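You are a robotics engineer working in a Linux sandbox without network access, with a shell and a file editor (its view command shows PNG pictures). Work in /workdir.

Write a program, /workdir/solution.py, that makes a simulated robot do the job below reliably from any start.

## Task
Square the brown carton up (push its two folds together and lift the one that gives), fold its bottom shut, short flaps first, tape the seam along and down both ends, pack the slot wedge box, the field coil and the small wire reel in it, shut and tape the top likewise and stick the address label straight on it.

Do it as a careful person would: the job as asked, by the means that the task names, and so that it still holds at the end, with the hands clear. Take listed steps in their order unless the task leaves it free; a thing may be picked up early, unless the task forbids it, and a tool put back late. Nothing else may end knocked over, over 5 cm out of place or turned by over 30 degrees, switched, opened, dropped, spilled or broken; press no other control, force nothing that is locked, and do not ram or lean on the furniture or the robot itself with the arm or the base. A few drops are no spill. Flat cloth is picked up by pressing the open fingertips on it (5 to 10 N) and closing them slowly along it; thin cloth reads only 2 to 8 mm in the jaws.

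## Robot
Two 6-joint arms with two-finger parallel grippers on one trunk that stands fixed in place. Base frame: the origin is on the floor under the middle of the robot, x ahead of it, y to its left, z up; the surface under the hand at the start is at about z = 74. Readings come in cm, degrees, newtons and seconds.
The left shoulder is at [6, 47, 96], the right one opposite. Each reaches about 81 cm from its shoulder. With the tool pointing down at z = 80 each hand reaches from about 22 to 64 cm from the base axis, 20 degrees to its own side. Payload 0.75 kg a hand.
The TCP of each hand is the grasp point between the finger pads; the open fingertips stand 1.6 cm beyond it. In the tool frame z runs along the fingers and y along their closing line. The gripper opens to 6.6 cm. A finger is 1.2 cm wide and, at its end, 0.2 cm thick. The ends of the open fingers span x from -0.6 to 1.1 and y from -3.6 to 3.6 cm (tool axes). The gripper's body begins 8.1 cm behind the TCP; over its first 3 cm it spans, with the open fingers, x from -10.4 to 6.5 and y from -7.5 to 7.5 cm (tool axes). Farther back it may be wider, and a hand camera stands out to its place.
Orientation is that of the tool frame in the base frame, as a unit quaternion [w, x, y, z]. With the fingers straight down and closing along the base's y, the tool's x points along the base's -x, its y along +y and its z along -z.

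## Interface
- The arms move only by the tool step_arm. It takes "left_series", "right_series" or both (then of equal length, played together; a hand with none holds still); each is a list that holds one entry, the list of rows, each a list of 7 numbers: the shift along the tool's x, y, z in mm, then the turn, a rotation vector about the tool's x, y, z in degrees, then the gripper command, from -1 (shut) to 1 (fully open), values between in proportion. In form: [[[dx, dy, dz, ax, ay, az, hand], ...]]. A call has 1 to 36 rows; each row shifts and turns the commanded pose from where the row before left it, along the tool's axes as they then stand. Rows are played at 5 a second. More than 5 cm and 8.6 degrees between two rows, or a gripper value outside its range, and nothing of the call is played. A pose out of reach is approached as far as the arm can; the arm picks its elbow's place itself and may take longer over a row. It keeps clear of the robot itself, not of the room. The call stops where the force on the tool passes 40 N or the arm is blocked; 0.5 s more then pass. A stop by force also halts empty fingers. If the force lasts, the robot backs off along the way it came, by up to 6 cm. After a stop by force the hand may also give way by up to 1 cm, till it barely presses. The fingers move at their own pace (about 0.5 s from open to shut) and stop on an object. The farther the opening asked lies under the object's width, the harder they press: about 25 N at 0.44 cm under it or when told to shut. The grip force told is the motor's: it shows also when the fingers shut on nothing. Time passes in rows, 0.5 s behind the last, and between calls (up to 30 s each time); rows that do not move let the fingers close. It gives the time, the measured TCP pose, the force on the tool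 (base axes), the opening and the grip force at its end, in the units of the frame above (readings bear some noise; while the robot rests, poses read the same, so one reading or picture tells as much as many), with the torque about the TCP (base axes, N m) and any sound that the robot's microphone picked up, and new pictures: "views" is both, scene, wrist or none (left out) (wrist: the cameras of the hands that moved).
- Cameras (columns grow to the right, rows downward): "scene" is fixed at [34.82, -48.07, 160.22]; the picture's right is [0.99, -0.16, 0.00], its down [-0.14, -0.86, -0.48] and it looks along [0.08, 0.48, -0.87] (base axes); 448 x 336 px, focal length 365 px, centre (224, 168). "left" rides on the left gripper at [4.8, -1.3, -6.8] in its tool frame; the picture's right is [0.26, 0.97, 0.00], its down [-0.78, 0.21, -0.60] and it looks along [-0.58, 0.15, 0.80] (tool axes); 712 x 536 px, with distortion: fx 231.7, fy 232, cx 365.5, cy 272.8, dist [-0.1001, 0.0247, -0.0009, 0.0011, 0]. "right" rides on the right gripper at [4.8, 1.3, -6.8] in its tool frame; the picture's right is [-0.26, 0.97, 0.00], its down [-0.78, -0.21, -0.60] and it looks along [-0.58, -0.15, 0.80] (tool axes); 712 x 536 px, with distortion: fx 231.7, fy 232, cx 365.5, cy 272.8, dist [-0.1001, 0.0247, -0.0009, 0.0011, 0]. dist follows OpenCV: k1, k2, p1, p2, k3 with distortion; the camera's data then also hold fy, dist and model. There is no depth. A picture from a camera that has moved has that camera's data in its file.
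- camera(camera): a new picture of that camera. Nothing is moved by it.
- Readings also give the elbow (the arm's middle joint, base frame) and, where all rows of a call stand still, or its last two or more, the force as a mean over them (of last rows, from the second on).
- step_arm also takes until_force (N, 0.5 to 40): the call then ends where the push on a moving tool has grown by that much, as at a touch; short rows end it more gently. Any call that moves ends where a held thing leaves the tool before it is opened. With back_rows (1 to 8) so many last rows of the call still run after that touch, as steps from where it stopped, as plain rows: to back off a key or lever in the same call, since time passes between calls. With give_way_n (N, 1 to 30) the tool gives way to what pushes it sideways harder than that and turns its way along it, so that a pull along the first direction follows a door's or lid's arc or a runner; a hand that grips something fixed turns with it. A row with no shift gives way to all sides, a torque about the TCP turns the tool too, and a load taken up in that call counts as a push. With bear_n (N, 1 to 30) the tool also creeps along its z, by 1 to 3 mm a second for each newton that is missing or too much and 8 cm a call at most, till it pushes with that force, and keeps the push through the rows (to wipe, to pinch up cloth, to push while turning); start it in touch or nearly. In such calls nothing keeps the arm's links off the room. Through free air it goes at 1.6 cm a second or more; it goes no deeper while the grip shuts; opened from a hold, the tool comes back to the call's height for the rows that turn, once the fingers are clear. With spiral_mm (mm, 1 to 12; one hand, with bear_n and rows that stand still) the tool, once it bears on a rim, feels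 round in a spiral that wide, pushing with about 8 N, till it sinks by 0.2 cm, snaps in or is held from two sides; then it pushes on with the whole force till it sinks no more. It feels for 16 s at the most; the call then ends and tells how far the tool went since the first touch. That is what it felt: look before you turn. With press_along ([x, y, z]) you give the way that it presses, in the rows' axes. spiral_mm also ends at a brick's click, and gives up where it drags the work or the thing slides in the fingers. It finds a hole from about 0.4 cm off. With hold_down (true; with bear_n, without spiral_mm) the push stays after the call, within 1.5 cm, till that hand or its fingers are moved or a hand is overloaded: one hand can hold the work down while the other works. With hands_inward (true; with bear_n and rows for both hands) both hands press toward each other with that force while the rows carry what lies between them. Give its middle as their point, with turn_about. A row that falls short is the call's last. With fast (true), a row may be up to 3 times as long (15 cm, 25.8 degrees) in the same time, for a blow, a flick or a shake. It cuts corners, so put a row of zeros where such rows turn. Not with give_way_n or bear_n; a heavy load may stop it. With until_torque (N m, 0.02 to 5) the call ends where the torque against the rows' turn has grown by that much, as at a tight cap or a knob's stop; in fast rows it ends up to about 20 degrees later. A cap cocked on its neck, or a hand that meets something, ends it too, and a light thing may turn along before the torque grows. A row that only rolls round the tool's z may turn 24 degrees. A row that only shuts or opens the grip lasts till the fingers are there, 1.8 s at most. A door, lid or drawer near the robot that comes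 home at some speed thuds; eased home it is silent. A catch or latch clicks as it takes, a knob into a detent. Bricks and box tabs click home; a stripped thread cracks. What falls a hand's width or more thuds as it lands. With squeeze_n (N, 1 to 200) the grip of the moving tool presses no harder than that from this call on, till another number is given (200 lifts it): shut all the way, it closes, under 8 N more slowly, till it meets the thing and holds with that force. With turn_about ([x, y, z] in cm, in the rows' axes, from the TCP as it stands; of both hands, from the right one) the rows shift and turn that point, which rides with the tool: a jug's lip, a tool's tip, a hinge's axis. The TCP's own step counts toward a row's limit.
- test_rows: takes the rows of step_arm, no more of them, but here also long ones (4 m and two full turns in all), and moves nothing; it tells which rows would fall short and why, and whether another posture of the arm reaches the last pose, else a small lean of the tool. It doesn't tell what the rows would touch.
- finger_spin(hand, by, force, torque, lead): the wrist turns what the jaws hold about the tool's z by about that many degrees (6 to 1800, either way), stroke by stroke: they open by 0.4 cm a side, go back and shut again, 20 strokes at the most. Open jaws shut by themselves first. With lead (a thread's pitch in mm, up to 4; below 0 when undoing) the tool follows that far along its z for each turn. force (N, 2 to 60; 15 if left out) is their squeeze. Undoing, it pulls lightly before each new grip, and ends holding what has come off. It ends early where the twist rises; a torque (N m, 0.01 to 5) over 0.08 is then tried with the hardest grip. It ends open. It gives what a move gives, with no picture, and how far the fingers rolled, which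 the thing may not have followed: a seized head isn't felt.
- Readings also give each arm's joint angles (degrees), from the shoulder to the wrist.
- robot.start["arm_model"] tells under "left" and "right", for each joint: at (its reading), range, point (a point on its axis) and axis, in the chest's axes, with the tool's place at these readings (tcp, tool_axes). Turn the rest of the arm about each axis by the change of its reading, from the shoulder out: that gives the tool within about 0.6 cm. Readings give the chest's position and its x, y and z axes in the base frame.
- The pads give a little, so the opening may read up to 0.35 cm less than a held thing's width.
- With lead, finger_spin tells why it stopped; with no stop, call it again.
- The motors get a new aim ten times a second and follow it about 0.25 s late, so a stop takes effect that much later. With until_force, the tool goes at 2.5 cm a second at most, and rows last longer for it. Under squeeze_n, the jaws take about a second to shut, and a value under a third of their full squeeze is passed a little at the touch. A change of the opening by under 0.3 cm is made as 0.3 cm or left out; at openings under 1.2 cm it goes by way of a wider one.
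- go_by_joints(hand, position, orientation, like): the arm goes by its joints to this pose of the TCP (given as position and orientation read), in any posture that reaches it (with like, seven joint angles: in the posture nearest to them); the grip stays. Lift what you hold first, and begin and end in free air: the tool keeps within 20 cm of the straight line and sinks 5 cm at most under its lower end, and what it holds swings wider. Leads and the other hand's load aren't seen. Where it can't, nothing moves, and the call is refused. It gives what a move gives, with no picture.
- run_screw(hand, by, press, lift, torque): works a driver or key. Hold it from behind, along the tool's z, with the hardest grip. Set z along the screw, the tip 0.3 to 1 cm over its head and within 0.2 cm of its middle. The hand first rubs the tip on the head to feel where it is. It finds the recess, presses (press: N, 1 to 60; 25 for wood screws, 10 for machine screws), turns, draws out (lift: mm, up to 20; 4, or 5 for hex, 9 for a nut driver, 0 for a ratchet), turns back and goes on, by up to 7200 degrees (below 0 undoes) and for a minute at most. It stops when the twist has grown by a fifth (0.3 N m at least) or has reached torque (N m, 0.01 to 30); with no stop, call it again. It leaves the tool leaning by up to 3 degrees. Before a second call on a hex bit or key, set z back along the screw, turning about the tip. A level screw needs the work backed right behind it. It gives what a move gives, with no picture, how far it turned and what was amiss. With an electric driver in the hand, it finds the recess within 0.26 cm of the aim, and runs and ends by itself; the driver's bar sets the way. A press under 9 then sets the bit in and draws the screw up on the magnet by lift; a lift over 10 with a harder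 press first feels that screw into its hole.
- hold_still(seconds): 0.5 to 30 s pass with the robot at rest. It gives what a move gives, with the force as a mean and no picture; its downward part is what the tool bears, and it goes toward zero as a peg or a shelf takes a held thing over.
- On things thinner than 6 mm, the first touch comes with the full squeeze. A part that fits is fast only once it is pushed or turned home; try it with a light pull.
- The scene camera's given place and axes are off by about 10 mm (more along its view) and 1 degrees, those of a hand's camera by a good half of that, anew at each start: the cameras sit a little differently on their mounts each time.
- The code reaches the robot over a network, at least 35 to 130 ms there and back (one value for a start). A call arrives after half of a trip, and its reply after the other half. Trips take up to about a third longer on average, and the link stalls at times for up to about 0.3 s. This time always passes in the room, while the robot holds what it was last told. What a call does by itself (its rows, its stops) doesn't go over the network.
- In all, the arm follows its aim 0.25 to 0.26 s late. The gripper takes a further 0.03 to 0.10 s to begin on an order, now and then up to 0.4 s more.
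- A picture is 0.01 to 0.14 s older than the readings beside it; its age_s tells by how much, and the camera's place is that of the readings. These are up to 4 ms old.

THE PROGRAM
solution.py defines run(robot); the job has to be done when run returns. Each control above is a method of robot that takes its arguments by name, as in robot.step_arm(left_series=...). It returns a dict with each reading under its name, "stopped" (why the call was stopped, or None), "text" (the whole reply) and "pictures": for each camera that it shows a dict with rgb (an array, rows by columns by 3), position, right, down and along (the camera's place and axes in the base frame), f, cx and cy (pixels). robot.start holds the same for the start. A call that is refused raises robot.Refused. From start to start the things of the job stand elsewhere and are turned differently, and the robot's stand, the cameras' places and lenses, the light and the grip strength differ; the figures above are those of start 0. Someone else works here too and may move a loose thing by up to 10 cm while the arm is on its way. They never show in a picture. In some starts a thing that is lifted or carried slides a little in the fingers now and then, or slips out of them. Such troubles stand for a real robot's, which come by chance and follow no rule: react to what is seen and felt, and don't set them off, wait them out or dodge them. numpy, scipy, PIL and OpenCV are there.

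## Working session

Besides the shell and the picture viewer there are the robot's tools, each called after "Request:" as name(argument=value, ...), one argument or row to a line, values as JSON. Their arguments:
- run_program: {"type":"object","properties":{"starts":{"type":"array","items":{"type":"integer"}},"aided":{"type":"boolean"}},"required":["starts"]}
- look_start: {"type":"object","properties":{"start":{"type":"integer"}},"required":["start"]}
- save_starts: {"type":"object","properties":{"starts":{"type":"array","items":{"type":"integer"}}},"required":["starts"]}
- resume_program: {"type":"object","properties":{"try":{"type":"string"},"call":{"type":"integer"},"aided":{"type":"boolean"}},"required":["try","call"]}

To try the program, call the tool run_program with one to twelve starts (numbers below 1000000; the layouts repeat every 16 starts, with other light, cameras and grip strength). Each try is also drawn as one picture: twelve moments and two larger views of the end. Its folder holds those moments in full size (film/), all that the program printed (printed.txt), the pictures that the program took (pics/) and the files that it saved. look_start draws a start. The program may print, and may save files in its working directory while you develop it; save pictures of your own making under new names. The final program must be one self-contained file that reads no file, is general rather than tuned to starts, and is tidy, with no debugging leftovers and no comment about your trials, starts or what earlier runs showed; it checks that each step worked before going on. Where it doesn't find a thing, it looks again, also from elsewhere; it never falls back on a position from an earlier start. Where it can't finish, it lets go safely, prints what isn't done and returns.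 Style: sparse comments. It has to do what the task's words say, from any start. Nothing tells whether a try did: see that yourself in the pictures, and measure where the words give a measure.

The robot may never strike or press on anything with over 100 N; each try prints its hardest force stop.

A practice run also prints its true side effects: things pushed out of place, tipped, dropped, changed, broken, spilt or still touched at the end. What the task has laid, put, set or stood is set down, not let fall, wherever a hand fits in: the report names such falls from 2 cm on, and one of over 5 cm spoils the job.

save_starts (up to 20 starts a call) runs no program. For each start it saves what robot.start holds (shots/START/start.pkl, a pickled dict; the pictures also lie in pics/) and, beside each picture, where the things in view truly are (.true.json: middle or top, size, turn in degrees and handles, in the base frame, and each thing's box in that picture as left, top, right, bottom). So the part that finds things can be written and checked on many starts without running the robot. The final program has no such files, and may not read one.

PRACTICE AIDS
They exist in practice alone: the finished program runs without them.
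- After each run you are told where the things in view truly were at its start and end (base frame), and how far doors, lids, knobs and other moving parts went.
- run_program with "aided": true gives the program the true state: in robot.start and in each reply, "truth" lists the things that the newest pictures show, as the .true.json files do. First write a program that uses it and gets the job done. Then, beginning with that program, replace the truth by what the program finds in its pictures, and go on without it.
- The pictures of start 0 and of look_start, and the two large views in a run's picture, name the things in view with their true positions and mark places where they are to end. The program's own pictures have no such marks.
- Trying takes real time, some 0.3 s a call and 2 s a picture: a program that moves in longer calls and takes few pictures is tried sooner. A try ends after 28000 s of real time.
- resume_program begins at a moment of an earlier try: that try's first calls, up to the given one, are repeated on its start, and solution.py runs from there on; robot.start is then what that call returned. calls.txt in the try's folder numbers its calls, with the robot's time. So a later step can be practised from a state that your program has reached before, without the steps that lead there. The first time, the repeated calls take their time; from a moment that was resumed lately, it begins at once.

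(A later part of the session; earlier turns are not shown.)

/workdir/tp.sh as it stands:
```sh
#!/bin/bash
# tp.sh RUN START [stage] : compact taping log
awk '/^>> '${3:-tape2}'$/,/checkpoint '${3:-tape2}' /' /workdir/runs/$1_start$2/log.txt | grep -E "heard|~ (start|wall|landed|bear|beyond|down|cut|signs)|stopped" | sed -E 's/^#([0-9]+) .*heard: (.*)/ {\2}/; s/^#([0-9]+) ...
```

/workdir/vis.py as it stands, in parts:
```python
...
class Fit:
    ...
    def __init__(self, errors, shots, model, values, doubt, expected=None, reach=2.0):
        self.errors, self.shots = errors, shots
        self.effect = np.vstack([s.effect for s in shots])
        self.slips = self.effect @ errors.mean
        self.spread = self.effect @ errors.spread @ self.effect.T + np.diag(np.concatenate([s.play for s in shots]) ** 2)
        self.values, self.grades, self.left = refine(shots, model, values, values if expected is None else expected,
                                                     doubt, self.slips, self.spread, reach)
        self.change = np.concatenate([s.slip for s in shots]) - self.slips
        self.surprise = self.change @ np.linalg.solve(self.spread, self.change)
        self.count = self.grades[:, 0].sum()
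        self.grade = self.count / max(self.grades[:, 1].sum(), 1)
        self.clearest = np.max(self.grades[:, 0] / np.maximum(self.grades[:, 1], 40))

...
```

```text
truly, at the start (base frame, cm): brown carton middle [44.7, 8.4, 74.2], turned -94.0 degrees; slot wedge box middle [42.9, 34.4, 76.1], turned -106.0 degrees; brown carton inside top [40.2, 8.7, 81.8], turned -94.0 degrees; field coil middle [52.8, 36.6, 76.2], turned -106.0 degrees; small wire reel middle [50.2, 27.1, 76.5], turned -106.0 degrees; address label middle [36.8, -32.1, 81.5], turned -109.0 degrees; brown carton back bottom flap middle [34.7, -5.9, 75.1], turned to 0.0 degrees (shut 90.0, open 0.0); brown carton back wall middle [43.5, -6.6, 75.1], turned to 178.0 degrees (shut 90.0, open 0.0); brown carton front bottom flap middle [35.8, 9.0, 74.2], turned to 0.0 degrees (shut 90.0, open 0.0); brown carton left bottom flap middle [36.4, 12.0, 74.8], turned to 0.0 degrees (shut 90.0, open 0.0); brown carton back top flap middle [52.4, -7.3, 75.1], turned to 0.0 degrees (shut 90.0, open 0.0); brown carton left wall middle [44.9, 11.4, 74.8], turned to 2.0 degrees (shut 90.0, open 0.0); label feeder middle [40.0, -33.2, 77.7], turned -109.0 degrees; brown carton front top flap middle [53.5, 7.7, 74.2], turned to 0.0 degrees (shut 90.0, open 0.0); packing board middle [47.5, 33.1, 74.3], turned -106.0 degrees; brown carton left top flap middle [53.4, 10.7, 74.8], turned to 0.0 degrees (shut 90.0, open 0.0)
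truly, at the end (base frame, cm): brown carton middle [39.6, 0.4, 79.2], turned -35.0 degrees; address label middle [34.3, -9.3, 84.5], turned -125.0 degrees; label feeder middle [40.0, -33.1, 77.7], turned -109.0 degrees; brown carton back top flap middle [33.5, -9.4, 84.3], turned to 90.3 degrees (shut 90.0, open 0.0); brown carton right top flap middle [41.0, -10.1, 83.9], turned to 90.1 degrees (shut 90.0, open 0.0); brown carton back wall middle [31.3, -12.5, 79.2], turned to 92.5 degrees (shut 90.0, open 0.0); brown carton right wall middle [44.2, -12.2, 79.2], turned to 87.5 degrees (shut 90.0, open 0.0); packing board middle [47.5, 33.1, 74.3], turned -106.0 degrees; brown carton front top flap middle [37.4, -2.7, 84.3], turned to 90.3 degrees (shut 90.0, open 0.0); brown carton left top flap middle [29.9, -1.9, 83.8], turned to 91.0 degrees (shut 90.0, open 0.0); blue tape gun middle [57.1, -37.5, 76.9], turned 95.0 degrees; brown carton left wall middle [26.7, 0.1, 79.2], turned to 87.5 degrees (shut 90.0, open 0.0)
truly, parts that move: brown carton back bottom flap turns from 90 (shut) to 0 (open) degrees: 0 at the start, -1.5 to 90.3 on the way, 90 at the end; brown carton back wall turns from 90 (shut) to 0 (open) degrees: 178 at the start, 45 to 178 on the way, 92.5 at the end; brown carton front bottom flap turns from 90 (shut) to 0 (open) degrees: 0 at the start, -1.5 to 90.3 on the way, 90 at the end; brown carton left bottom flap turns from 90 (shut) to 0 (open) degrees: 0 at the start, -2.2 to 162 on the way, 89.7 at the end; brown carton back top flap turns from 90 (shut) to 0 (open) degrees: 0 at the start, -38.1 to 90.4 on the way, 90.3 at the end; brown carton left wall turns from 90 (shut) to 0 (open) degrees: 2 at the start, 2 to 135 on the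 way, 87.5 at the end; brown carton front top flap turns from 90 (shut) to 0 (open) degrees: 0 at the start, -40.1 to 90.4 on the way, 90.3 at the end; brown carton left top flap turns from 90 (shut) to 0 (open) degrees: 0 at the start, -0.7 to 165.8 on the way, 91 at the end

start 47: the program ran to its end; ended at 577 s after 382 calls; force stops 1, the hardest at 40 N; side effects: pk label is still touched; pk carton back top is still touched; picture: runs/082_start47/film.png
truly, at the start (base frame, cm): brown carton middle [42.4, 6.6, 74.2], turned -88.0 degrees; slot wedge box middle [40.8, 29.5, 76.1], turned -78.0 degrees; brown carton inside top [38.0, 6.5, 81.8], turned -88.0 degrees; field coil middle [48.6, 36.1, 76.2], turned -78.0 degrees; small wire reel middle [50.6, 26.5, 76.5], turned -78.0 degrees; address label middle [36.8, -28.8, 81.5], turned -102.0 degrees; packing board middle [45.5, 30.5, 74.3], turned -78.0 degrees; brown carton back bottom flap middle [34.0, -8.6, 75.1], turned to 0.0 degrees (shut 90.0, open 0.0); brown carton left wall middle [42.3, 9.6, 74.8], turned to 2.0 degrees (shut 90.0, open 0.0); brown carton back wall middle [42.9, -8.4, 75.1], turned to 178.0 degrees (shut 90.0, open 0.0); brown carton front bottom flap middle [33.6, 6.4, 74.2], turned to 0.0 degrees (shut 90.0, open 0.0); brown carton left top flap middle [50.8, 9.9, 74.8], turned to 0.0 degrees (shut 90.0, open 0.0); brown carton left bottom flap middle [33.9, 9.4, 74.8], turned to 0.0 degrees (shut 90.0, open 0.0); brown carton front top flap middle [51.3, 6.9, 74.2], turned to 0.0 degrees (shut 90.0, open 0.0); label feeder middle [40.1, -29.5, 77.7], turned -102.0 degrees; brown carton back top flap middle [51.7, -8.1, 75.1], turned to 0.0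 degrees (shut 90.0, open 0.0)
truly, at the end (base frame, cm): brown carton middle [33.4, -2.6, 81.9], turned -9.0 degrees; address label middle [34.6, -13.6, 87.3], turned -98.0 degrees; brown carton back top flap middle [33.5, -14.2, 86.8], turned to 90.0 degrees (shut 90.0, open 0.0); brown carton left top flap middle [27.3, -9.1, 88.2], turned to 91.6 degrees (shut 90.0, open 0.0); brown carton front top flap middle [34.2, -6.4, 86.8], turned to 90.3 degrees (shut 90.0, open 0.0); brown carton back wall middle [31.5, -17.8, 82.0], turned to 92.1 degrees (shut 90.0, open 0.0); brown carton left wall middle [22.3, -8.5, 84.9], turned to 87.9 degrees (shut 90.0, open 0.0); brown carton right top flap middle [40.2, -11.5, 84.5], turned to 91.3 degrees (shut 90.0, open 0.0); brown carton right wall middle [42.6, -11.8, 79.0], turned to 87.9 degrees (shut 90.0, open 0.0); label feeder middle [40.1, -29.5, 77.7], turned -102.0 degrees; packing board middle [45.5, 30.5, 74.3], turned -78.0 degrees; blue tape gun middle [58.0, -40.0, 76.9], turned 95.0 degrees; carton leaflet middle [73.5, -0.6, 87.3], turned -92.0 degrees
truly, parts that move: brown carton back bottom flap turns from 90 (shut) to 0 (open) degrees: 0 at the start, -1.5 to 90.4 on the way, 90 at the end; brown carton left wall turns from 90 (shut) to 0 (open) degrees: 2 at the start, 2 to 135 on the way, 87.9 at the end; brown carton back wall turns from 90 (shut) to 0 (open) degrees: 178 at the start, 45 to 178 on the way, 92.1 at the end; brown carton front bottom flap turns from 90 (shut) to 0 (open) degrees: 0 at the start, -1.4 to 90.4 on the way, 90.2 at the end; brown carton left top flap turns from 90 (shut) to 0 (open) degrees: 0 at the start, -0.4 to 165.8 on the way, 91.6 at the end; brown carton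 left bottom flap turns from 90 (shut) to 0 (open) degrees: 0 at the start, -1.6 to 167.6 on the way, 89.7 at the end; brown carton front top flap turns from 90 (shut) to 0 (open) degrees: 0 at the start, -41.2 to 90.4 on the way, 90.3 at the end; brown carton back top flap turns from 90 (shut) to 0 (open) degrees: 0 at the start, -38.3 to 90.4 on the way, 90 at the end

start 48: the program ran to its end; ended at 548 s after 386 calls; force stops 1, the hardest at 40 N; side effects: none; picture: runs/082_start48/film.png
truly, at the start (base frame, cm): brown carton middle [41.8, 6.2, 74.2], turned -72.0 degrees; slot wedge box middle [42.2, 31.7, 76.1], turned -101.0 degrees; brown carton inside top [37.5, 4.9, 81.8], turned -72.0 degrees; field coil middle [51.9, 34.7, 76.2], turned -101.0 degrees; small wire reel middle [50.1, 25.1, 76.5], turned -101.0 degrees; address label middle [34.2, -33.2, 81.5], turned -80.0 degrees; brown carton back bottom flap middle [38.0, -10.8, 75.1], turned to 0.0 degrees (shut 90.0, open 0.0); brown carton front bottom flap middle [33.3, 3.5, 74.2], turned to 0.0 degrees (shut 90.0, open 0.0); brown carton left bottom flap middle [32.8, 6.5, 74.8], turned to 0.0 degrees (shut 90.0, open 0.0); brown carton back wall middle [46.4, -8.0, 75.1], turned to 178.0 degrees (shut 90.0, open 0.0); brown carton left wall middle [40.8, 9.1, 74.8], turned to 2.0 degrees (shut 90.0, open 0.0); packing board middle [46.9, 30.8, 74.3], turned -101.0 degrees; brown carton left top flap middle [48.9, 11.8, 74.8], turned to 0.0 degrees (shut 90.0, open 0.0); brown carton back top flap middle [54.9, -5.2, 75.1], turned to 0.0 degrees (shut 90.0, open 0.0); brown carton front top flap middle [50.2, 9.0, 74.2], turned to 0.0 degrees (shut 90.0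, open 0.0); label feeder middle [37.4, -32.7, 77.7], turned -80.0 degrees
truly, at the end (base frame, cm): brown carton middle [39.6, 0.0, 79.2], turned -34.0 degrees; address label middle [34.7, -9.5, 84.5], turned -123.0 degrees; label feeder middle [37.4, -32.7, 77.7], turned -80.0 degrees; brown carton back top flap middle [33.7, -9.9, 84.3], turned to 90.4 degrees (shut 90.0, open 0.0); brown carton right top flap middle [41.2, -10.5, 83.7], turned to 92.5 degrees (shut 90.0, open 0.0); brown carton back wall middle [31.5, -13.1, 79.2], turned to 92.0 degrees (shut 90.0, open 0.0); brown carton right wall middle [44.5, -12.5, 79.2], turned to 88.0 degrees (shut 90.0, open 0.0); packing board middle [46.9, 30.8, 74.3], turned -101.0 degrees; brown carton front top flap middle [37.5, -3.2, 84.3], turned to 90.4 degrees (shut 90.0, open 0.0); brown carton left top flap middle [29.9, -2.7, 83.7], turned to 92.9 degrees (shut 90.0, open 0.0); blue tape gun middle [54.2, -35.0, 76.9], turned 87.0 degrees; brown carton left wall middle [26.7, -0.7, 79.2], turned to 88.0 degrees (shut 90.0, open 0.0)
truly, parts that move: brown carton back bottom flap turns from 90 (shut) to 0 (open) degrees: 0 at the start, -1.5 to 90.4 on the way, 90.1 at the end; brown carton front bottom flap turns from 90 (shut) to 0 (open) degrees: 0 at the start, -1.4 to 90.4 on the way, 90.1 at the end; brown carton left bottom flap turns from 90 (shut) to 0 (open) degrees: 0 at the start, -0.8 to 170.5 on the way, 89.8 at the end; brown carton back wall turns from 90 (shut) to 0 (open) degrees: 178 at the start, 45 to 178 on the way, 92 at the end; brown carton left wall turns from 90 (shut) to 0 (open) degrees: 2 at the start, 2 to 135 on the way, 88 at the end; brown carton left top flap turns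 from 90 (shut) to 0 (open) degrees: 0 at the start, 0 to 168.9 on the way, 92.9 at the end; brown carton back top flap turns from 90 (shut) to 0 (open) degrees: 0 at the start, -38.7 to 90.5 on the way, 90.4 at the end; brown carton front top flap turns from 90 (shut) to 0 (open) degrees: 0 at the start, -36.8 to 90.4 on the way, 90.4 at the end

start 49: the program ran to its end; ended at 426 s after 317 calls; force stops 2, the hardest at 46 N; side effects: none; picture: runs/082_start49/film.png
truly, at the start (base frame, cm): brown carton middle [42.4, 7.5, 74.2], turned -103.0 degrees; slot wedge box middle [43.6, 32.5, 76.1], turned -88.0 degrees; brown carton inside top [38.1, 8.5, 81.8], turned -103.0 degrees; field coil middle [52.4, 37.6, 76.2], turned -88.0 degrees; small wire reel middle [52.7, 27.9, 76.5], turned -88.0 degrees; address label middle [36.6, -31.2, 81.5], turned -101.0 degrees; packing board middle [48.4, 32.7, 74.3], turned -88.0 degrees; brown carton left bottom flap middle [34.8, 12.4, 74.8], turned to 0.0 degrees (shut 90.0, open 0.0); brown carton back bottom flap middle [30.3, -5.0, 75.1], turned to 0.0 degrees (shut 90.0, open 0.0); brown carton front bottom flap middle [33.8, 9.5, 74.2], turned to 0.0 degrees (shut 90.0, open 0.0); brown carton left wall middle [43.1, 10.4, 74.8], turned to 2.0 degrees (shut 90.0, open 0.0); brown carton back wall middle [38.9, -7.1, 75.1], turned to 178.0 degrees (shut 90.0, open 0.0); brown carton left top flap middle [51.4, 8.4, 74.8], turned to 0.0 degrees (shut 90.0, open 0.0); brown carton back top flap middle [47.6, -9.2, 75.1], turned to 0.0 degrees (shut 90.0, open 0.0); brown carton front top flap middle [51.0, 5.4, 74.2], turned to 0.0 degrees (shut 90.0, open 0.0); label feeder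 middle [39.8, -31.8, 77.7], turned -101.0 degrees
truly, at the end (base frame, cm): brown carton middle [41.8, -1.9, 79.2], turned -34.0 degrees; slot wedge box middle [34.1, -8.7, 76.2], turned -121.0 degrees; brown carton inside top [37.5, -8.3, 74.8], turned -34.0 degrees; field coil middle [37.4, -12.2, 76.2], turned -123.0 degrees; small wire reel middle [40.2, -4.9, 76.2], turned -25.0 degrees; address label middle [36.6, -31.2, 81.5], turned -101.0 degrees; brown carton front top flap middle [40.2, -4.2, 86.9], turned to 47.7 degrees (shut 90.0, open 0.0); brown carton back top flap middle [35.1, -12.5, 86.9], turned to 47.6 degrees (shut 90.0, open 0.0); brown carton back wall middle [33.5, -14.9, 79.2], turned to 91.4 degrees (shut 90.0, open 0.0); brown carton left top flap middle [32.0, -4.5, 83.9], turned to 89.7 degrees (shut 90.0, open 0.0); brown carton right top flap middle [43.3, -12.2, 84.1], turned to 87.9 degrees (shut 90.0, open 0.0); brown carton front bottom flap middle [39.6, -5.1, 74.2], turned to 90.0 degrees (shut 90.0, open 0.0); brown carton right wall middle [46.5, -14.3, 79.2], turned to 88.6 degrees (shut 90.0, open 0.0); brown carton left wall middle [28.7, -2.5, 79.2], turned to 88.6 degrees (shut 90.0, open 0.0); brown carton back bottom flap middle [35.6, -11.7, 74.2], turned to 90.0 degrees (shut 90.0, open 0.0); label feeder middle [39.8, -31.8, 77.7], turned -101.0 degrees
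truly, parts that move: brown carton left bottom flap turns from 90 (shut) to 0 (open) degrees: 0 at the start, -2.2 to 168.6 on the way, 89.7 at the end; brown carton back bottom flap turns from 90 (shut) to 0 (open) degrees: 0 at the start, -1.5 to 90.3 on the way, 90 at the end; brown carton front bottom flap turns from 90 (shut) to 0 (open) degrees: 0 at the start, -1.5 to 90.3 on the way, 90 at the end; brown carton left wall turns from 90 (shut) to 0 (open) degrees: 2 at the start, 2 to 135 on the way, 88.6 at the end; brown carton back wall turns from 90 (shut) to 0 (open) degrees: 178 at the start, 45 to 178 on the way, 91.4 at the end; brown carton left top flap turns from 90 (shut) to 0 (open) degrees: 0 at the start, 0 to 165.3 on the way, 89.7 at the end; brown carton back top flap turns from 90 (shut) to 0 (open) degrees: 0 at the start, -37.8 to 90.4 on the way, 47.6 at the end; brown carton front top flap turns from 90 (shut) to 0 (open) degrees: 0 at the start, -42.5 to 90.4 on the way, 47.7 at the end

start 50: the program ran to its end; ended at 395 s after 282 calls; force stops 0; side effects: pk reel is still touched; picture: runs/082_start50/film.png
truly, at the start (base frame, cm): brown carton middle [42.0, 6.8, 74.2], turned -101.0 degrees; slot wedge box middle [40.4, 31.4, 76.1], turned -91.0 degrees; brown carton inside top [37.7, 7.6, 81.8], turned -101.0 degrees; field coil middle [49.5, 36.1, 76.2], turned -91.0 degrees; small wire reel middle [49.4, 26.3, 76.5], turned -91.0 degrees; address label middle [36.4, -35.7, 81.5], turned -56.0 degrees; brown carton back bottom flap middle [30.5, -6.3, 75.1], turned to 0.0 degrees (shut 90.0, open 0.0); brown carton back wall middle [39.2, -7.9, 75.1], turned to 178.0 degrees (shut 90.0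, open 0.0); packing board middle [45.2, 31.3, 74.3], turned -91.0 degrees; brown carton back top flap middle [48.0, -9.6, 75.1], turned to 0.0 degrees (shut 90.0, open 0.0); brown carton front bottom flap middle [33.3, 8.4, 74.2], turned to 0.0 degrees (shut 90.0, open 0.0); brown carton left bottom flap middle [34.3, 11.3, 74.8], turned to 0.0 degrees (shut 90.0, open 0.0); brown carton left wall middle [42.6, 9.7, 74.8], turned to 2.0 degrees (shut 90.0, open 0.0); brown carton front top flap middle [50.8, 5.1, 74.2], turned to 0.0 degrees (shut 90.0, open 0.0); brown carton left top flap middle [50.9, 8.2, 74.8], turned to 0.0 degrees (shut 90.0, open 0.0); label feeder middle [39.1, -33.8, 77.7], turned -56.0 degrees
truly, at the end (base frame, cm): brown carton middle [44.3, 14.3, 79.2], turned -24.0 degrees; field coil middle [45.9, 10.4, 76.3], turned -111.0 degrees; small wire reel middle [43.9, 10.7, 95.9], turned -27.0 degrees; address label middle [36.4, -35.7, 81.5], turned -56.0 degrees; brown carton front top flap middle [44.7, 15.2, 88.0], turned to -14.8 degrees (shut 90.0, open 0.0); brown carton right top flap middle [51.1, 2.9, 87.7], turned to 0.3 degrees (shut 90.0, open 0.0); brown carton left top flap middle [31.5, 11.5, 87.7], turned to 0.4 degrees (shut 90.0, open 0.0); brown carton back top flap middle [37.8, -0.8, 88.0], turned to -16.1 degrees (shut 90.0, open 0.0); brown carton right wall middle [51.1, 2.9, 79.2], turned to 89.2 degrees (shut 90.0, open 0.0); brown carton back wall middle [38.3, 0.2, 79.2], turned to 90.8 degrees (shut 90.0, open 0.0); brown carton left wall middle [31.5, 11.6, 79.2], turned to 89.2 degrees (shut 90.0, open 0.0); brown carton right bottom flap middle [47.6, 4.4, 74.6], turned to 89.9 degrees (shut 90.0, open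 0.0); brown carton left bottom flap middle [35.0, 10.1, 74.6], turned to 89.9 degrees (shut 90.0, open 0.0); brown carton back bottom flap middle [39.8, 3.7, 74.2], turned to 90.1 degrees (shut 90.0, open 0.0); label feeder middle [39.1, -33.8, 77.7], turned -56.0 degrees; packing board middle [45.2, 31.3, 74.3], turned -91.0 degrees
truly, parts that move: brown carton back bottom flap turns from 90 (shut) to 0 (open) degrees: 0 at the start, -1.6 to 90.5 on the way, 90.1 at the end; brown carton back wall turns from 90 (shut) to 0 (open) degrees: 178 at the start, 45 to 178 on the way, 90.8 at the end; brown carton back top flap turns from 90 (shut) to 0 (open) degrees: 0 at the start, -38.6 to 4.1 on the way, -16.1 at the end; brown carton front bottom flap turns from 90 (shut) to 0 (open) degrees: 0 at the start, -1.5 to 90.5 on the way, 90.3 at the end; brown carton left bottom flap turns from 90 (shut) to 0 (open) degrees: 0 at the start, 0 to 168.3 on the way, 89.9 at the end; brown carton left wall turns from 90 (shut) to 0 (open) degrees: 2 at the start, 2 to 135 on the way, 89.2 at the end; brown carton front top flap turns from 90 (shut) to 0 (open) degrees: 0 at the start, -36 to 1.7 on the way, -14.8 at the end; brown carton left top flap turns from 90 (shut) to 0 (open) degrees: 0 at the start, 0 to 0.8 on the way, 0.4 at the end

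start 51: the program ran to its end; ended at 393 s after 279 calls; force stops 0; side effects: pk reel is still touched; picture: runs/082_start51/film.png
truly, at the start (base frame, cm): brown carton middle [46.5, 6.7, 74.2], turned -94.0 degrees; slot wedge box middle [43.7, 32.4, 76.1], turned -95.0 degrees; brown carton inside top [42.0, 7.0, 81.8], turned -94.0 degrees; field coil middle [53.1, 36.3, 76.2], turned -95.0 degrees; small wire reel middle [52.2, 26.6, 76.5], turned -95.0 degrees; address label middle [33.7, -32.3, 81.5], turned -100.0 degrees; packing board middle [48.5, 31.9, 74.3], turned -95.0 degrees; brown carton back bottom flap middle [36.6, -7.6, 75.1], turned to 0.0 degrees (shut 90.0, open 0.0); brown carton back wall middle [45.5, -8.2, 75.1], turned to 178.0 degrees (shut 90.0, open 0.0); brown carton left bottom flap middle [38.2, 10.3, 74.8], turned to 0.0 degrees (shut 90.0, open 0.0); brown carton front bottom flap middle [37.6, 7.3, 74.2], turned to 0.0 degrees (shut 90.0, open 0.0); brown carton left wall middle [46.7, 9.7, 74.8], turned to 2.0 degrees (shut 90.0, open 0.0); brown carton back top flap middle [54.3, -8.8, 75.1], turned to 0.0 degrees (shut 90.0, open 0.0); brown carton left top flap middle [55.2, 9.2, 74.8], turned to 0.0 degrees (shut 90.0, open 0.0); label feeder middle [37.0, -32.9, 77.7], turned -100.0 degrees; brown carton front top flap middle [55.4, 6.1, 74.2], turned to 0.0 degrees (shut 90.0, open 0.0)
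truly, at the end (base frame, cm): brown carton middle [49.6, 18.3, 79.2], turned -25.0 degrees; slot wedge box middle [44.2, 15.7, 76.2], turned -109.0 degrees; brown carton inside top [46.4, 11.3, 74.8], turned -25.0 degrees; field coil middle [49.2, 15.3, 76.0], turned -112.0 degrees; small wire reel middle [48.9, 14.3, 96.1], turned -30.0 degrees; address label middle [33.7, -32.3, 81.5], turned -100.0 degrees; brown carton front top flap middle [50.1, 19.2, 88.0], turned to -15.2 degrees (shut 90.0, open 0.0); brown carton right top flap middle [56.3, 6.7, 87.7], turned to 0.4 degrees (shut 90.0, open 0.0); brown carton back top flap middle [43.2, 3.1, 88.0], turned to -16.4 degrees (shut 90.0, open 0.0); brown carton left top flap middle [37.0, 15.7, 87.7], turned to 0.2 degrees (shut 90.0, open 0.0); brown carton right wall middle [56.3, 6.7, 79.2], turned to 87.5 degrees (shut 90.0, open 0.0); brown carton back wall middle [43.7, 4.1, 79.2], turned to 92.5 degrees (shut 90.0, open 0.0); brown carton left wall middle [37.0, 15.7, 79.2], turned to 87.5 degrees (shut 90.0, open 0.0); brown carton front bottom flap middle [48.0, 14.8, 74.2], turned to 90.2 degrees (shut 90.0, open 0.0); brown carton right bottom flap middle [52.8, 8.2, 74.6], turned to 89.9 degrees (shut 90.0, open 0.0); brown carton back bottom flap middle [45.3, 7.6, 74.2], turned to 90.1 degrees (shut 90.0, open 0.0)
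truly, parts that move: brown carton back bottom flap turns from 90 (shut) to 0 (open) degrees: 0 at the start, -1.5 to 90.4 on the way, 90.1 at the end; brown carton back wall turns from 90 (shut) to 0 (open) degrees: 178 at the start, 45 to 178 on the way, 92.5 at the end; brown carton left bottom flap turns from 90 (shut) to 0 (open) degrees: 0 at the start, -1.2 to 167.3 on the way, 89.9 at the end; brown carton front bottom flap turns from 90 (shut) to 0 (open) degrees: 0 at the start, -1.5 to 90.4 on the way, 90.2 at the end; brown carton left wall turns from 90 (shut) to 0 (open) degrees: 2 at the start, 2 to 135 on the way, 87.5 at the end; brown carton back top flap turns from 90 (shut) to 0 (open) degrees: 0 at the start, -38.6 to 5.9 on the way, -16.4 at the end; brown carton left top flap turns from 90 (shut) to 0 (open) degrees: 0 at the start, 0 to 1.6 on the way, 0.2 at the end; brown carton front top flap turns from 90 (shut) to 0 (open) degrees: 0 at the start, -37.6 to 1.1 on the way, -15.2 at the end
```

```bash
cd /workdir; for s in 40 41 42 43 44 45 46 47 48 49 50 51; do echo "== $s: $(grep -E 'FAILED' runs/082_start$s/log.txt | cut -c1-150)"; grep -E "force on|passed|blocked|out of reach|left the tool" runs/082_start$s/log.txt | grep -v "w0.[0-9] stopped.*left the tool" | sed -E 's/F\[[^]]*\]//g; s/the commanded pose.*//; s/approached as far as the arm can//' | cut -c1-210 | tail -6; done
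```

```text
== 40: FAILED label the label on the carton was not found 
#260 mv t=372.2 | L[26.6 -0.1 82.3]  w2.2 | R[43.3 -11.1 82.7]  w2.3 stopped in row 3 (left hand): the held thing left the tool; 
#261 mv t=373.7 | L[26.1 0.2 82.2]  w1.4 | R[43.7 -11.5 82.8]  w1.1 stopped in row 2 (left hand): the held thing left the tool; 
#365 mv t=530.8 | R[29.3 -8.1 85.5]  w1.4 stopped in row 4 (right hand): the force on the tool passed its limit at 40 N (the readings are from after the stop) (hand on the other arm); the comm
#366 mv t=532.9 | R[28.1 -16.2 92.6]  w1.3 the left wrist leant on something, up to 12 N stopped in row 8 (right hand): the force on the tool passed its limit at 40 N (the readings are from after the stop) (han
#367 mv t=534.6 | L[34.2 -10.8 93.4]  w2.5 stopped in row 5 (left hand): the force on the tool passed its limit at 40 N (the readings are from after the stop) (hand on the other arm); the comma
#372 mv t=542.8 | L[34.0 -4.7 93.0]  w2.5 stopped in row 3 (left hand): the force on the tool passed its limit at 40 N (the readings are from after the stop) (hand on the other arm); the comma
== 41: FAILED square_up the carton did not open 
== 42: 
#80 mv t=104.4 | L[27.3 0.6 89.6]  w2.2 | R[43.7 -10.0 90.0]  w2.5 stopped in row 2 (left hand): the held thing left the tool; 
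#81 mv t=105.7 | L[26.9 0.5 89.5]  w1.1 | R[44.4 -10.4 90.1]  w1.3 stopped in row 2 (left hand): the held thing left the tool; 
#268 mv t=373.9 | L[27.4 0.1 82.2]  w2.2 | R[43.6 -10.9 82.6]  w2.4 stopped in row 2 (left hand): the held thing left the tool; 
#269 mv t=375.2 | L[27.0 0.1 82.2]  w1.3 | R[44.3 -11.4 82.6]  w1.4 stopped in row 2 (left hand): the held thing left the tool; 
#373 mv t=530.4 | R[30.1 -7.0 86.0]  w1.4 stopped in row 4 (right hand): the force on the tool passed its limit at 40 N (the readings are from after the stop) (hand on the other arm); the comm
== 43: FAILED fold the flaps did not fold 
#81 mv t=107.7 | L[28.1 -0.6 89.5]  w2.2 | R[44.9 -10.0 89.8]  w2.3 stopped in row 2 (right hand): the held thing left the tool; 
#82 mv t=109.0 | L[27.7 -0.6 89.4]  w1.3 | R[45.3 -10.3 89.8]  w1.4 stopped in row 2 (left hand): the held thing left the tool; 
#100 mv t=128.9 | L[27.3 -1.1 89.4]  w1.0 | R[45.4 -10.8 89.7]  w1.0 stopped in row 2 (right hand): the held thing left the tool; 
#288 mv t=403.7 | L[28.0 -1.3 82.1]  w2.4 | R[45.0 -11.0 82.5]  w1.5 stopped in row 2 (right hand): the held thing left the tool; 
#289 mv t=405.1 | L[27.7 -1.1 82.0]  w1.1 | R[45.4 -11.2 82.5]  w1.2 stopped in row 2 (left hand): the held thing left the tool; 
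#323 mv t=442.0 | L[27.9 -1.5 81.8]  w1.4 | R[45.3 -12.0 82.4]  w1.3 stopped in row 2 (left hand): the held thing left the tool; 
== 44: 
#79 mv t=111.9 | L[27.4 0.8 89.7]  w2.2 | R[43.8 -10.4 89.8]  w2.2 stopped in row 2 (left hand): the held thing left the tool; 
#80 mv t=113.3 | L[26.9 0.7 89.7]  w1.0 | R[44.4 -11.0 89.9]  w1.0 stopped in row 2 (right hand): the held thing left the tool; 
#267 mv t=400.4 | L[27.6 -0.2 82.3]  w2.2 | R[44.1 -11.2 82.3]  w2.2 stopped in row 2 (left hand): the held thing left the tool; 
#268 mv t=401.9 | L[27.3 -0.1 82.2]  w1.1 | R[44.6 -11.7 82.3]  w1.4 stopped in row 2 (left hand): the held thing left the tool; 
#285 mv t=421.5 | L[27.7 -0.2 81.9]  w1.0 | R[44.9 -12.4 82.4]  w1.0 stopped in row 2 (left hand): the held thing left the tool; 
== 45: FAILED pack the slot wedge box could not be packed 
#90 mv t=120.8 | L[27.6 -0.1 89.8]  w2.3 | R[44.1 -9.4 90.0]  w2.4 stopped in row 2 (left hand): the held thing left the tool; 
#91 mv t=122.4 | L[27.2 -0.3 89.7]  w1.4 | R[44.5 -9.8 90.2]  w1.4 stopped in row 2 (right hand): the held thing left the tool; 
== 46: 
#80 mv t=106.5 | L[28.2 -0.3 89.7]  w2.3 | R[45.1 -9.6 89.9]  w2.3 stopped in row 2 (left hand): the held thing left the tool; 
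#81 mv t=107.9 | L[27.8 -0.3 89.7]  w1.3 | R[45.5 -10.2 89.8]  w1.4 stopped in row 2 (right hand): the held thing left the tool; 
#284 mv t=402.3 | L[27.1 -1.1 81.9]  w2.3 | R[43.1 -11.9 82.6]  w2.3 stopped in row 2 (left hand): the held thing left the tool; 
#285 mv t=403.6 | L[26.7 -0.9 81.9]  w1.4 | R[43.7 -12.4 82.6]  w1.2 stopped in row 2 (left hand): the held thing left the tool; 
== 47: FAILED label the label is not straight 
#371 mv t=562.5 | L[34.7 -10.6 87.6]  w2.4 left hand out of reach, : row 1 (row 1: the arm would meet the other arm; short by 3.6 cm and 3.0 degrees)
#372 mv t=563.4 | L[34.7 -10.6 87.7]  w2.4 left hand out of reach, : row 1 (row 1: the arm would meet the other arm; short by 1.1 cm and 1.0 degrees)
#373 mv t=564.2 | L[34.7 -10.6 87.7]  w2.4 left hand out of reach, : row 1 (row 1: the arm would meet the other arm; short by 1.9 cm and 3.0 degrees)
#374 mv t=565.1 | L[34.7 -10.6 87.7]  w2.4 left hand out of reach, : row 1 (row 1: the arm would meet the other arm; short by 1.0 cm and 1.0 degrees)
#375 mv t=565.9 | L[34.7 -10.6 87.7]  w2.4 left hand out of reach, : row 1 (row 1: the arm would meet the other arm; short by 3.3 cm and 1.0 degrees)
#376 mv t=566.8 | L[34.7 -10.6 87.7]  w2.4 left hand out of reach, : row 1 (row 1: the arm would meet the other arm; short by 3.4 cm and 1.0 degrees)
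== 48: 
#80 mv t=103.4 | L[27.6 -0.4 89.1]  w2.2 | R[43.9 -10.4 89.6]  w2.3 stopped in row 2 (left hand): the held thing left the tool; 
#81 mv t=104.8 | L[27.1 -0.4 88.9]  w0.9 | R[44.5 -11.1 89.6]  w1.1 stopped in row 2 (left hand): the held thing left the tool; 
#268 mv t=369.4 | L[27.6 -0.9 81.9]  w2.2 | R[43.8 -11.1 82.1]  w2.4 stopped in row 2 (left hand): the held thing left the tool; 
#269 mv t=371.5 | L[27.2 -0.6 81.8]  w1.0 | R[44.4 -11.6 82.3]  w1.0 stopped in row 2 (left hand): the held thing left the tool; 
#353 mv t=495.0 | R[30.4 -32.5 83.8]  w0.0 stopped in row 3 (right hand): the force on the tool passed its limit at 40 N (the readings are from after the stop); 
== 49: FAILED fold the flaps did not fold 
#81 mv t=105.2 | L[28.3 0.1 89.3]  w3.9 | R[43.3 -9.4 90.1]  w3.9 stopped in row 2 (right hand): the held thing left the tool; 
#267 mv t=374.4 | L[27.5 0.6 82.1]  w2.2 | R[43.5 -10.2 83.0]  w2.4 stopped in row 2 (left hand): the held thing left the tool; 
#268 mv t=375.8 | L[27.1 0.6 82.0]  w1.2 | R[44.0 -10.8 83.0]  w1.4 stopped in row 2 (left hand): the held thing left the tool; 
#294 mv t=402.6 | L[29.1 -1.0 85.3]  w6.5 | R[42.9 -9.8 86.1]  w6.6 stopped in row 12 (right hand): the force on the tool passed its limit at 46 N (the readings are from after the stop); 
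#297 mv t=405.3 | L[28.6 -0.6 84.9]  w2.4 | R[44.0 -9.8 85.5]  w2.4 stopped in row 2 (right hand): the force on the tool passed its limit at 40 N (the readings are from after the stop); 
== 50: FAILED pack the small wire reel did not go into the carton 
#79 mv t=105.0 | L[28.7 0.1 89.4]  w3.9 | R[43.7 -8.7 90.1]  w3.9 stopped in row 2 (right hand): the held thing left the tool; 
#80 mv t=106.4 | L[28.0 0.3 89.2]  w2.4 | R[44.6 -9.4 90.1]  w2.2 stopped in row 3 (right hand): the held thing left the tool; 
== 51: FAILED pack the small wire reel did not go into the carton 
#81 mv t=106.1 | L[27.6 0.6 89.3]  w1.1 | R[44.7 -9.9 89.8]  w1.3 stopped in row 2 (right hand): the held thing left the tool; 
```

```bash
cd /workdir && for s in 40 42 43 44 45 46 47 48 49 50 51; do echo -n "== $s"; (./tp.sh 082 $s tape; ./tp.sh 082 $s tape2) | sed -E 's/ bear\[[^]]*\][-0-9.]+//g; s/ start\[[-0-9.]+ ([-0-9.]+) [-0-9.]+\][-0-9.]+/\1/' | grep -v '^$' | cut -c1-300; done;  grep -H "~ signs" runs/082_start*/log.txt | sed -E 's/runs.082_start//; s/.log.txt: +~ signs//; s/ #.*//; s/0\././g; s/,//g' | awk '{m=9; for(i=2;i<=NF;i++){v=$i; gsub(/[][]/,"",v); if(v+0<m)m=v+0}; printf "%s:%s ", $1, m}'
```

```text
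== 40-3.3 {r} wall[-12.3 -0.9 -4.0]0.7 {r} {r} landed[-8.8 -0.8 1.0]0.1 {rr} {rrr} {r} {r} beyond[15.4 0.2 -3.7]-0.6 {r} down[12.0 -0.8 -5.1]-1.1 {snap} cut[13.1 -1.2 -4.5]-0.8
-2.2 {r} wall[-12.0 -0.5 -4.4]1.0 {r} {r} landed[-9.1 -0.6 1.2]-0.2 {rr} {rrr} {r} {r} beyond[13.4 -0.2 -0.7]-0.6 {r} down[12.2 -0.1 -4.5]-1.0 {snap} cut[13.2 -0.1 -4.3]-0.9
== 42-2.0 {r} wall[-12.2 -1.1 -4.0]0.8 {r} {r} landed[-8.6 -0.8 1.1]-0.2 {rr} {rrr} {r} {r} beyond[13.4 -0.3 -1.4]-0.7 {r} down[11.9 -0.3 -5.0]-1.2 {snap} cut[13.1 -0.4 -4.3]-0.8
-1.1 {r} wall[-12.2 -0.4 -4.2]0.9 {r} {r} landed[-8.9 -0.5 1.2]-0.3 {r} {rrr} {r} {r} beyond[13.5 0.0 -1.0]-0.7 {r} down[12.1 -0.1 -4.6]-1.1 {snap, rsnap} cut[13.4 0.3 -4.4]-0.9
== 43-7.4 {r} wall[-12.2 -0.3 -3.9]1.1 {r} {r} landed[-8.6 -0.0 1.1]-0.4 {r} {rrr} {r} {r} beyond[15.9 -0.3 -3.3]-0.6 {r} down[12.0 -1.0 -4.9]-1.2 {snap} cut[12.8 -1.4 -4.4]-0.8
== 44-6.8 {r} wall[-12.2 -0.3 -4.1]0.9 {r} landed[-8.6 -0.5 1.1]-0.3 {rr} {rrr} {r} {r} beyond[15.2 -0.3 -3.1]-0.6 {r} down[11.9 -1.3 -5.1]-1.1 {snap} cut[13.0 -1.3 -4.4]-0.8
-6.3 {r} wall[-12.2 -0.2 -4.4]0.8 {r} {r} landed[-8.8 -0.4 1.2]-0.2 {rr} {rrrr} {r} {r} beyond[13.9 0.1 -1.2]-0.6 {r} down[11.9 -0.9 -4.4]-1.3 {snap} cut[13.0 -1.3 -4.2]-1.1
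== 45-6.1 {r} wall[-12.2 -0.1 -4.0]0.9 {r} {r} landed[-8.2 -0.3 1.1]-0.4 {r} {rrr} {r} {r} beyond[14.9 -0.9 -2.8]-0.6 {r} down[11.8 -0.9 -5.5]-1.4 {snap} cut[13.0 -1.3 -4.6]-0.9
== 46-6.2 {r} wall[-12.4 -0.4 -3.6]1.1 {r} landed[-8.9 -0.0 1.1]-0.2 {rr} {rrr} {r} {r} beyond[14.9 0.2 -2.6]-0.6 {r} down[12.0 -0.4 -5.0]-1.3 {snap} cut[12.9 -0.5 -4.3]-1.0
-1.0 {r} wall[-12.2 -0.2 -4.2]1.0 {r} {r} landed[-8.8 -0.4 1.2]-0.3 {rr} {rrr} {r} {r} beyond[13.3 -0.1 -0.4]-0.6 {r} down[12.2 0.5 -4.6]-1.0 {snap} cut[13.3 0.7 -4.2]-0.7
== 47-7.6 {r} wall[-12.3 -0.5 -4.2]1.1 {r} {r} landed[-8.6 -0.3 1.1]-0.4 {r} {rrrr} {r} {r} beyond[15.9 -0.2 -3.6]-0.6 {r} down[11.8 -1.1 -5.2]-1.3 {snap} cut[12.8 -1.7 -4.3]-0.8
-7.6 {r} wall[-12.2 0.1 -4.2]1.0 {r} {r} landed[-8.3 0.0 1.2]-0.2 {r} {rrr} {r} {r} beyond[14.0 -0.3 -1.7]-0.6 {r} down[11.9 -1.0 -4.8]-1.4 {snap, rsnap, rsnap} cut[13.1 -1.0 -4.5]-1.1
== 48-1.1 {r} wall[-12.3 -0.8 -4.4]0.9 {r} {r} landed[-8.5 -0.7 1.1]-0.3 {rr} {rrr} {r} {r} beyond[15.2 0.3 -3.4]-0.6 {r} down[12.0 -0.2 -4.9]-1.0 {snap} cut[13.2 -0.5 -4.5]-0.7
-1.8 {r} wall[-12.1 -0.4 -4.4]1.0 {r} {r} {r} landed[-8.3 -0.7 1.2]-0.4 {r} {rrr} {r} {r} beyond[13.7 -0.3 -1.0]-0.6 {r} down[12.1 -0.6 -4.6]-1.2 {snap} cut[13.2 -0.5 -4.3]-0.8
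== 49-5.7 {r} wall[-12.3 -0.8 -3.4]0.8 {r} {r} landed[-8.6 -0.3 1.0]-0.2 {r} {rrr} {r} {r} beyond[14.5 -0.6 -1.4]-0.6 {r} down[11.9 -1.1 -4.4]-1.2 {snap} cut[12.8 -1.4 -3.9]-0.9
== 50-8.0 {r} wall[-12.2 -0.6 -3.8]1.0 {r} landed[-9.1 -0.3 1.0]-0.2 {rr} {rrr} {r} {r} {r} beyond[14.7 0.2 -2.9]-0.6 {r} down[12.0 -0.8 -4.8]-1.1 {snap} cut[13.0 -1.0 -4.6]-1.0
== 51-6.6 {r} wall[-12.3 -0.4 -3.8]1.1 {r} {r} landed[-8.7 -0.3 1.0]-0.2 {r} {rrr} {r} {r} beyond[15.6 -0.1 -3.1]-0.6 {r} down[12.0 -1.2 -5.0]-1.1 {snap} cut[12.6 -1.7 -4.3]-0.9
40:0.24 40:0.26 42:0.37 42:0.35 43:0.33 44:0.41 44:0.48 45:0.4 46:0.3 46:0.29 47:0.29 47:0.28 48:0.42 48:0.55 49:0.3 50:0.38 51:0.41 
```

```bash
cd /workdir && st(){ awk '/^>> '$2'$/,/checkpoint '$2' /' runs/082_start$1/log.txt | sed -E 's/ (ba|fr|le|ri)(bf|w)=[-0-9.]+//g; s/the commanded pose.*//; s/approached as far as the arm can//; s/ pe gun[^l]*lt [0-9]+//; s/ t=[0-9.]+//; s/surprise/s/'; }; st 45 pack2 | cut -c1-200 | sed -n '12,60p'; echo; st 43 fold2 | grep -E "FIT|~" | cut -c1-230; echo; st 49 fold2 | grep -E "FIT|~" | cut -c1-230
```

```text
#207 mv | L[42.2 3.8 90.1] F[4 -6 5] w6.6 | R[30.5 -13.8 90.9] F[6 8 3] w6.6
   ~ spread #208 batf=-38.4 frtf=-41.3 | carton [40.1 1.3 79.2] yaw -31 tilt 90 lag [0.2 0.5 -0.4] [0.1 -0.3 -0.6] 
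#209 mv | L[40.4 1.2 99.1] F[-16 15 -4] w6.5 | R[32.2 -10.6 99.6] F[0 -0 -7] w6.6
   FIT box [210, 211, 212] [36.1 -5.5 148.1 -2.1 1.1 -16.9 -1.3 -18.7] grade 0.85 [[264, 303], [72, 94], [201, 238]] s 1 TRUE [36.4 -5.4 149.0] batf=-16.4 frtf=-18.1 
#213 mv | R[47.9 -31.1 104.7] F[-13 0 -3] w6.6
#214 mv | L[41.9 30.4 87.7] F[12 -2 -3] w6.5
   FIT box [215, 216] [41.2 31.0 -72.2] grade 0.99 [[41, 42], [64, 64]] s 1 TRUE slot wedg [41.1 31.1] -72
#217 mv | L[41.6 30.9 81.3] F[2 -0 5] w6.5
#218 mv | L[41.8 31.0 77.4] F[0 -0 3] w6.6
#219 mv | L[41.5 30.9 77.3] F[2 -1 2] w2.9
#220 mv | L[41.5 30.9 77.3] F[-1 1 2] w6.6
#221 mv | L[41.7 30.6 87.4] F[-0 0 -7] w6.6
#222 mv | L[41.7 30.7 87.7] F[-2 -1 -6] w6.6
   FIT box [223, 224] [43.2 27.1 -71.3] grade 0.66 [[37, 59], [51, 75]] s 3 TRUE slot wedg [42.3 27.5] -71
#225 mv | L[43.4 26.7 87.6] F[-8 4 2] w6.6
   FIT box [226, 227] [43.2 26.9 -73.7] grade 0.51 [[26, 52], [39, 76]] s 1 TRUE slot wedg [42.3 27.5] -71
#228 mv | L[43.2 26.4 97.3] F[2 -2 -7] w6.6
#229 mv | L[34.6 33.1 97.1] F[8 -2 2] w6.6
   FIT box [230, 231] [43.3 27.1 -71.3] grade 0.53 [[0, 4], [42, 76]] s 0 TRUE slot wedg [42.3 27.5] -71
#232 mv | L[39.8 37.0 96.7] F[-8 -1 -2] w6.6
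   FIT box [233, 234] [43.1 27.0 -71.8] grade 0.68 [[55, 76], [48, 76]] s 2 TRUE slot wedg [42.3 27.5] -71
#235 mv | L[43.5 26.7 87.6] F[-8 4 1] w6.6
#236 mv | L[43.2 26.7 81.5] F[2 -1 4] w6.6
#237 mv | L[43.9 26.8 81.5] F[-8 3 2] w6.6
#238 mv | L[43.4 26.8 81.4] F[11 -3 -6] w6.6
#239 mv | L[43.4 26.8 77.5] F[2 -1 5] w6.6
#240 mv | L[43.4 26.8 77.5] F[-6 1 5] w2.9
#241 mv | L[43.5 26.8 77.5] F[-0 -1 3] w6.6
#242 mv | L[43.6 26.9 87.6] F[0 -1 -7] w6.6
#243 mv | L[43.5 26.5 87.6] F[10 -4 -3] w6.6
   FIT box [244, 245] [43.7 27.1 -71.4] grade 0.51 [[23, 48], [40, 75]] s 1 TRUE slot wedg [42.7 27.7] -69
#246 mv | L[43.3 26.5 97.0] F[2 -1 -7] w6.6
#247 mv | L[34.5 33.0 97.1] F[8 -3 2] w6.6
   FIT box [248, 249] [43.7 27.3 -69.3] grade 0.53 [[0, 3], [42, 76]] s 0 TRUE slot wedg [42.7 27.7] -69
#250 mv | L[39.9 37.1 96.7] F[-9 -0 -3] w6.6
   FIT box [251, 252] [43.5 27.3 -70.1] grade 0.69 [[55, 76], [50, 76]] s 2 TRUE slot wedg [42.7 27.7] -69
#253 mv | L[43.6 27.0 87.5] F[-8 3 3] w6.6
#254 mv | L[43.8 27.0 81.3] F[3 -0 5] w6.6
#255 mv | L[43.9 27.1 81.4] F[1 -0 -6] w6.6
#256 mv | L[44.0 27.0 77.7] F[1 -0 4] w6.6
#257 mv | L[44.1 27.0 77.6] F[-1 -2 3] w2.9
#258 mv | L[44.1 27.1 77.6] F[2 -1 2] w6.5
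#259 mv | L[44.4 26.7 87.3] F[-0 -0 -7] w6.5
#260 mv | L[43.6 27.0 87.6] F[8 -3 -5] w6.5
   FIT box [261, 262] [44.1 27.9 -69.4] grade 0.48 [[16, 39], [38, 74]] s 1 TRUE slot wedg [43.3 28.0] -67
#263 mv | L[43.9 26.9 97.4] F[1 -1 -6] w6.5
#264 mv | L[34.6 33.2 97.1] F[8 -2 2] w6.5
   FIT box [265, 266] [44.3 27.6 -67.5] grade 0.55 [[0, 1], [42, 76]] s 0 TRUE slot wedg [43.3 28.0] -67
#267 mv | L[40.1 37.1 96.9] F[-3 -1 -0] w6.5

   FIT box [280, 281, 282] [35.2 -6.0 146.1 -1.8 -3.3 -12.6 -0.2 -17.8] grade 0.89 [[349, 358], [171, 191], [61, 107]] s 6 TRUE [36.4 -5.8 147.8] batf=-15.4 frtf=-17.5 
   ~ in #286 frtf=-17.5 letf=120.1 ritf=120.2 | carton [40.2 0.8 79.2] yaw -32 tilt 90 lag [-0.1 0.3 -0.4] [-0.3 0.1 -0.3] 
   ~ creased #290 frtf=-17.5 letf=168.2 ritf=165.6 | carton [40.5 0.3 79.2] yaw -33 tilt 90 lag [0.0 0.0 0.0] [0.0 0.0 0.0] 
   FIT box [294, 295, 296] [35.4 -6.3 145.5 -2.0 -3.1 -15.6 90.0 -18.5] grade 0.92 [[405, 434], [170, 193], [202, 215]] s 2 TRUE [36.5 -6.2 146.8] batf=-15.4 frtf=-17.5 letf=91.6 ritf=90.7 
   FIT box [298, 299, 300] [35.3 -6.3 145.2 -2.0 -3.1 -13.8 90.0 -17.6] grade 0.90 [[381, 386], [162, 190], [48, 80]] s 3 TRUE [36.5 -6.2 146.8] batf=-15.4 frtf=-17.5 letf=91.6 ritf=90.7 
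   ~ in #303 batf=-15.4 frtf=-17.5 letf=121.4 ritf=119.4 | carton [40.5 0.3 79.2] yaw -33 tilt 90 lag [-0.3 -0.2 -0.2] [0.1 -0.1 -0.2] 
   ~ creased #307 batf=-15.3 frtf=-17.5 letf=170.6 ritf=167.2 | carton [40.5 0.1 79.2] yaw -34 tilt 90 lag [-0.1 -0.2 0.3] [-0.2 0.3 0.0] 
   FIT box [311, 312, 313] [35.3 -6.5 145.1 -2.1 -3.0 -15.8 90.0 -18.4] grade 0.92 [[409, 443], [171, 193], [186, 196]] s 2 TRUE [36.5 -6.5 146.5] batf=-15.3 frtf=-17.5 letf=96.6 ritf=95 
   FIT box [315, 316, 317] [35.3 -6.5 145.0 -1.9 -2.9 -13.8 89.7 -17.5] grade 0.90 [[385, 390], [161, 189], [48, 80]] s 3 TRUE [36.5 -6.5 146.5] batf=-15.3 frtf=-17.5 letf=96.6 ritf=95 
   ~ in #320 batf=-15.3 frtf=-17.5 letf=121.3 ritf=119.9 | carton [40.5 0.1 79.2] yaw -34 tilt 90 lag [-0.3 -0.1 -0.2] [0.1 -0.0 -0.2] 
   ~ creased #324 batf=-15.3 frtf=-17.5 letf=166.8 ritf=166.4 | carton [40.7 -0.4 79.2] yaw -34 tilt 90 lag [0.0 0.0 0.0] [0.0 0.0 0.0] 
   FIT box [328, 329, 330] [35.4 -7.0 144.5 -2.1 -2.3 -16.1 89.7 -18.5] grade 0.92 [[414, 449], [173, 194], [173, 182]] s 2 TRUE [36.5 -6.9 145.6] batf=-15.3 frtf=-17.4 letf=98.9 ritf=97.5 

   FIT box [260, 261, 262] [34.9 -5.1 147.4 -1.0 -1.8 -15.7 -0.7 -17.0] grade 0.84 [[201, 210], [122, 150], [69, 107]] s 1 TRUE [35.2 -5.3 147.4] batf=-15.5 frtf=-18.1 
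   ~ in #265 frtf=-18.1 letf=118.3 ritf=119.4 | carton [39.2 1.2 79.2] yaw -33 tilt 90 lag [0.1 0.1 -0.5] [-0.4 0.3 -0.4] 
   ~ creased #269 frtf=-18 letf=165.3 ritf=159.7 | carton [39.4 0.7 79.2] yaw -33 tilt 90 lag [0.0 0.0 0.0] [0.0 0.0 0.0] 
   FIT box [273, 274, 275] [35.1 -5.6 146.3 -1.1 90.0 -14.6 90.0 -19.0] grade 0.96 [[274, 279], [152, 167], [173, 180]] s 2 TRUE [35.4 -5.8 146.5] batf=-15.5 frtf=-18 letf=89.8 ritf=87.7 
   ~ long #279 batf=90.4 frtf=90.4 letf=90.8 ritf=90.8 | carton [39.5 0.7 79.2] yaw -33 tilt 90 lag [-0.8 -0.5 -0.6] [0.1 0.1 -0.6] 
   FIT box [281, 282, 283] [35.1 -5.6 146.3 -1.4 74.7 -0.9 90.7 45.0] grade 0.93 [[494, 505], [169, 180], [149, 186]] s 1 TRUE [35.4 -5.8 146.5] batf=45.3 frtf=45.4 letf=89.7 ritf=87.8 
   FIT box [285, 286, 287] [35.1 -5.6 146.4 -1.2 30.5 44.3 90.0 45.3] grade 0.98 [[402, 406], [241, 247], [165, 172]] s 2 TRUE [35.4 -5.8 146.5] batf=45.3 frtf=45.4 letf=89.7 ritf=87.8 
   FIT box [289, 290, 291] [35.1 -5.6 146.3 -1.2 81.3 46.7 90.7 42.9] grade 0.94 [[376, 380], [141, 150], [142, 172]] s 1 TRUE [35.4 -5.8 146.5] batf=45.3 frtf=45.4 letf=89.7 ritf=87.8 
   ~ in #295 batf=45.7 frtf=48.5 letf=89.9 ritf=89.2 | carton [40.1 1.1 79.2] yaw -32 tilt 90 lag [0.0 0.0 0.0] [0.0 0.0 0.0] 
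   ~ creased #299 batf=59.1 frtf=34 letf=155.2 ritf=128.7 | carton [41.1 -1.0 79.2] yaw -35 tilt 90 lag [-2.0 0.6 -1.4] [0.1 -0.5 -1.4] 
   FIT box [303, 304, 305] [37.2 -8.3 146.2 -1.4 81.5 45.5 89.8 34.3] grade 0.94 [[419, 441], [230, 246], [190, 204]] s 2 TRUE [37.5 -8.5 146.6] batf=45.3 frtf=34.6 letf=89.8 ritf=87.8 
   FIT box [307, 308, 309] [37.2 -8.3 146.2 -1.5 80.5 44.3 89.6 33.9] grade 0.96 [[394, 414], [259, 268], [210, 219]] s 2 TRUE [37.5 -8.5 146.6] batf=45.3 frtf=34.6 letf=89.8 ritf=87.8 
   ~ long #313 batf=90.4 frtf=90.4 letf=90.8 ritf=90.7 | carton [41.8 -1.9 79.2] yaw -34 tilt 90 lag [0.1 -0.0 -0.6] [0.0 0.1 -0.6] 
   FIT box [315, 316, 317] [37.4 -8.2 146.0 -1.6 76.0 -0.1 89.6 46.8] grade 0.93 [[501, 520], [178, 182], [182, 220]] s 2 TRUE [37.6 -8.4 146.5] batf=47.6 frtf=47.7 letf=89.7 ritf=87.9 
```

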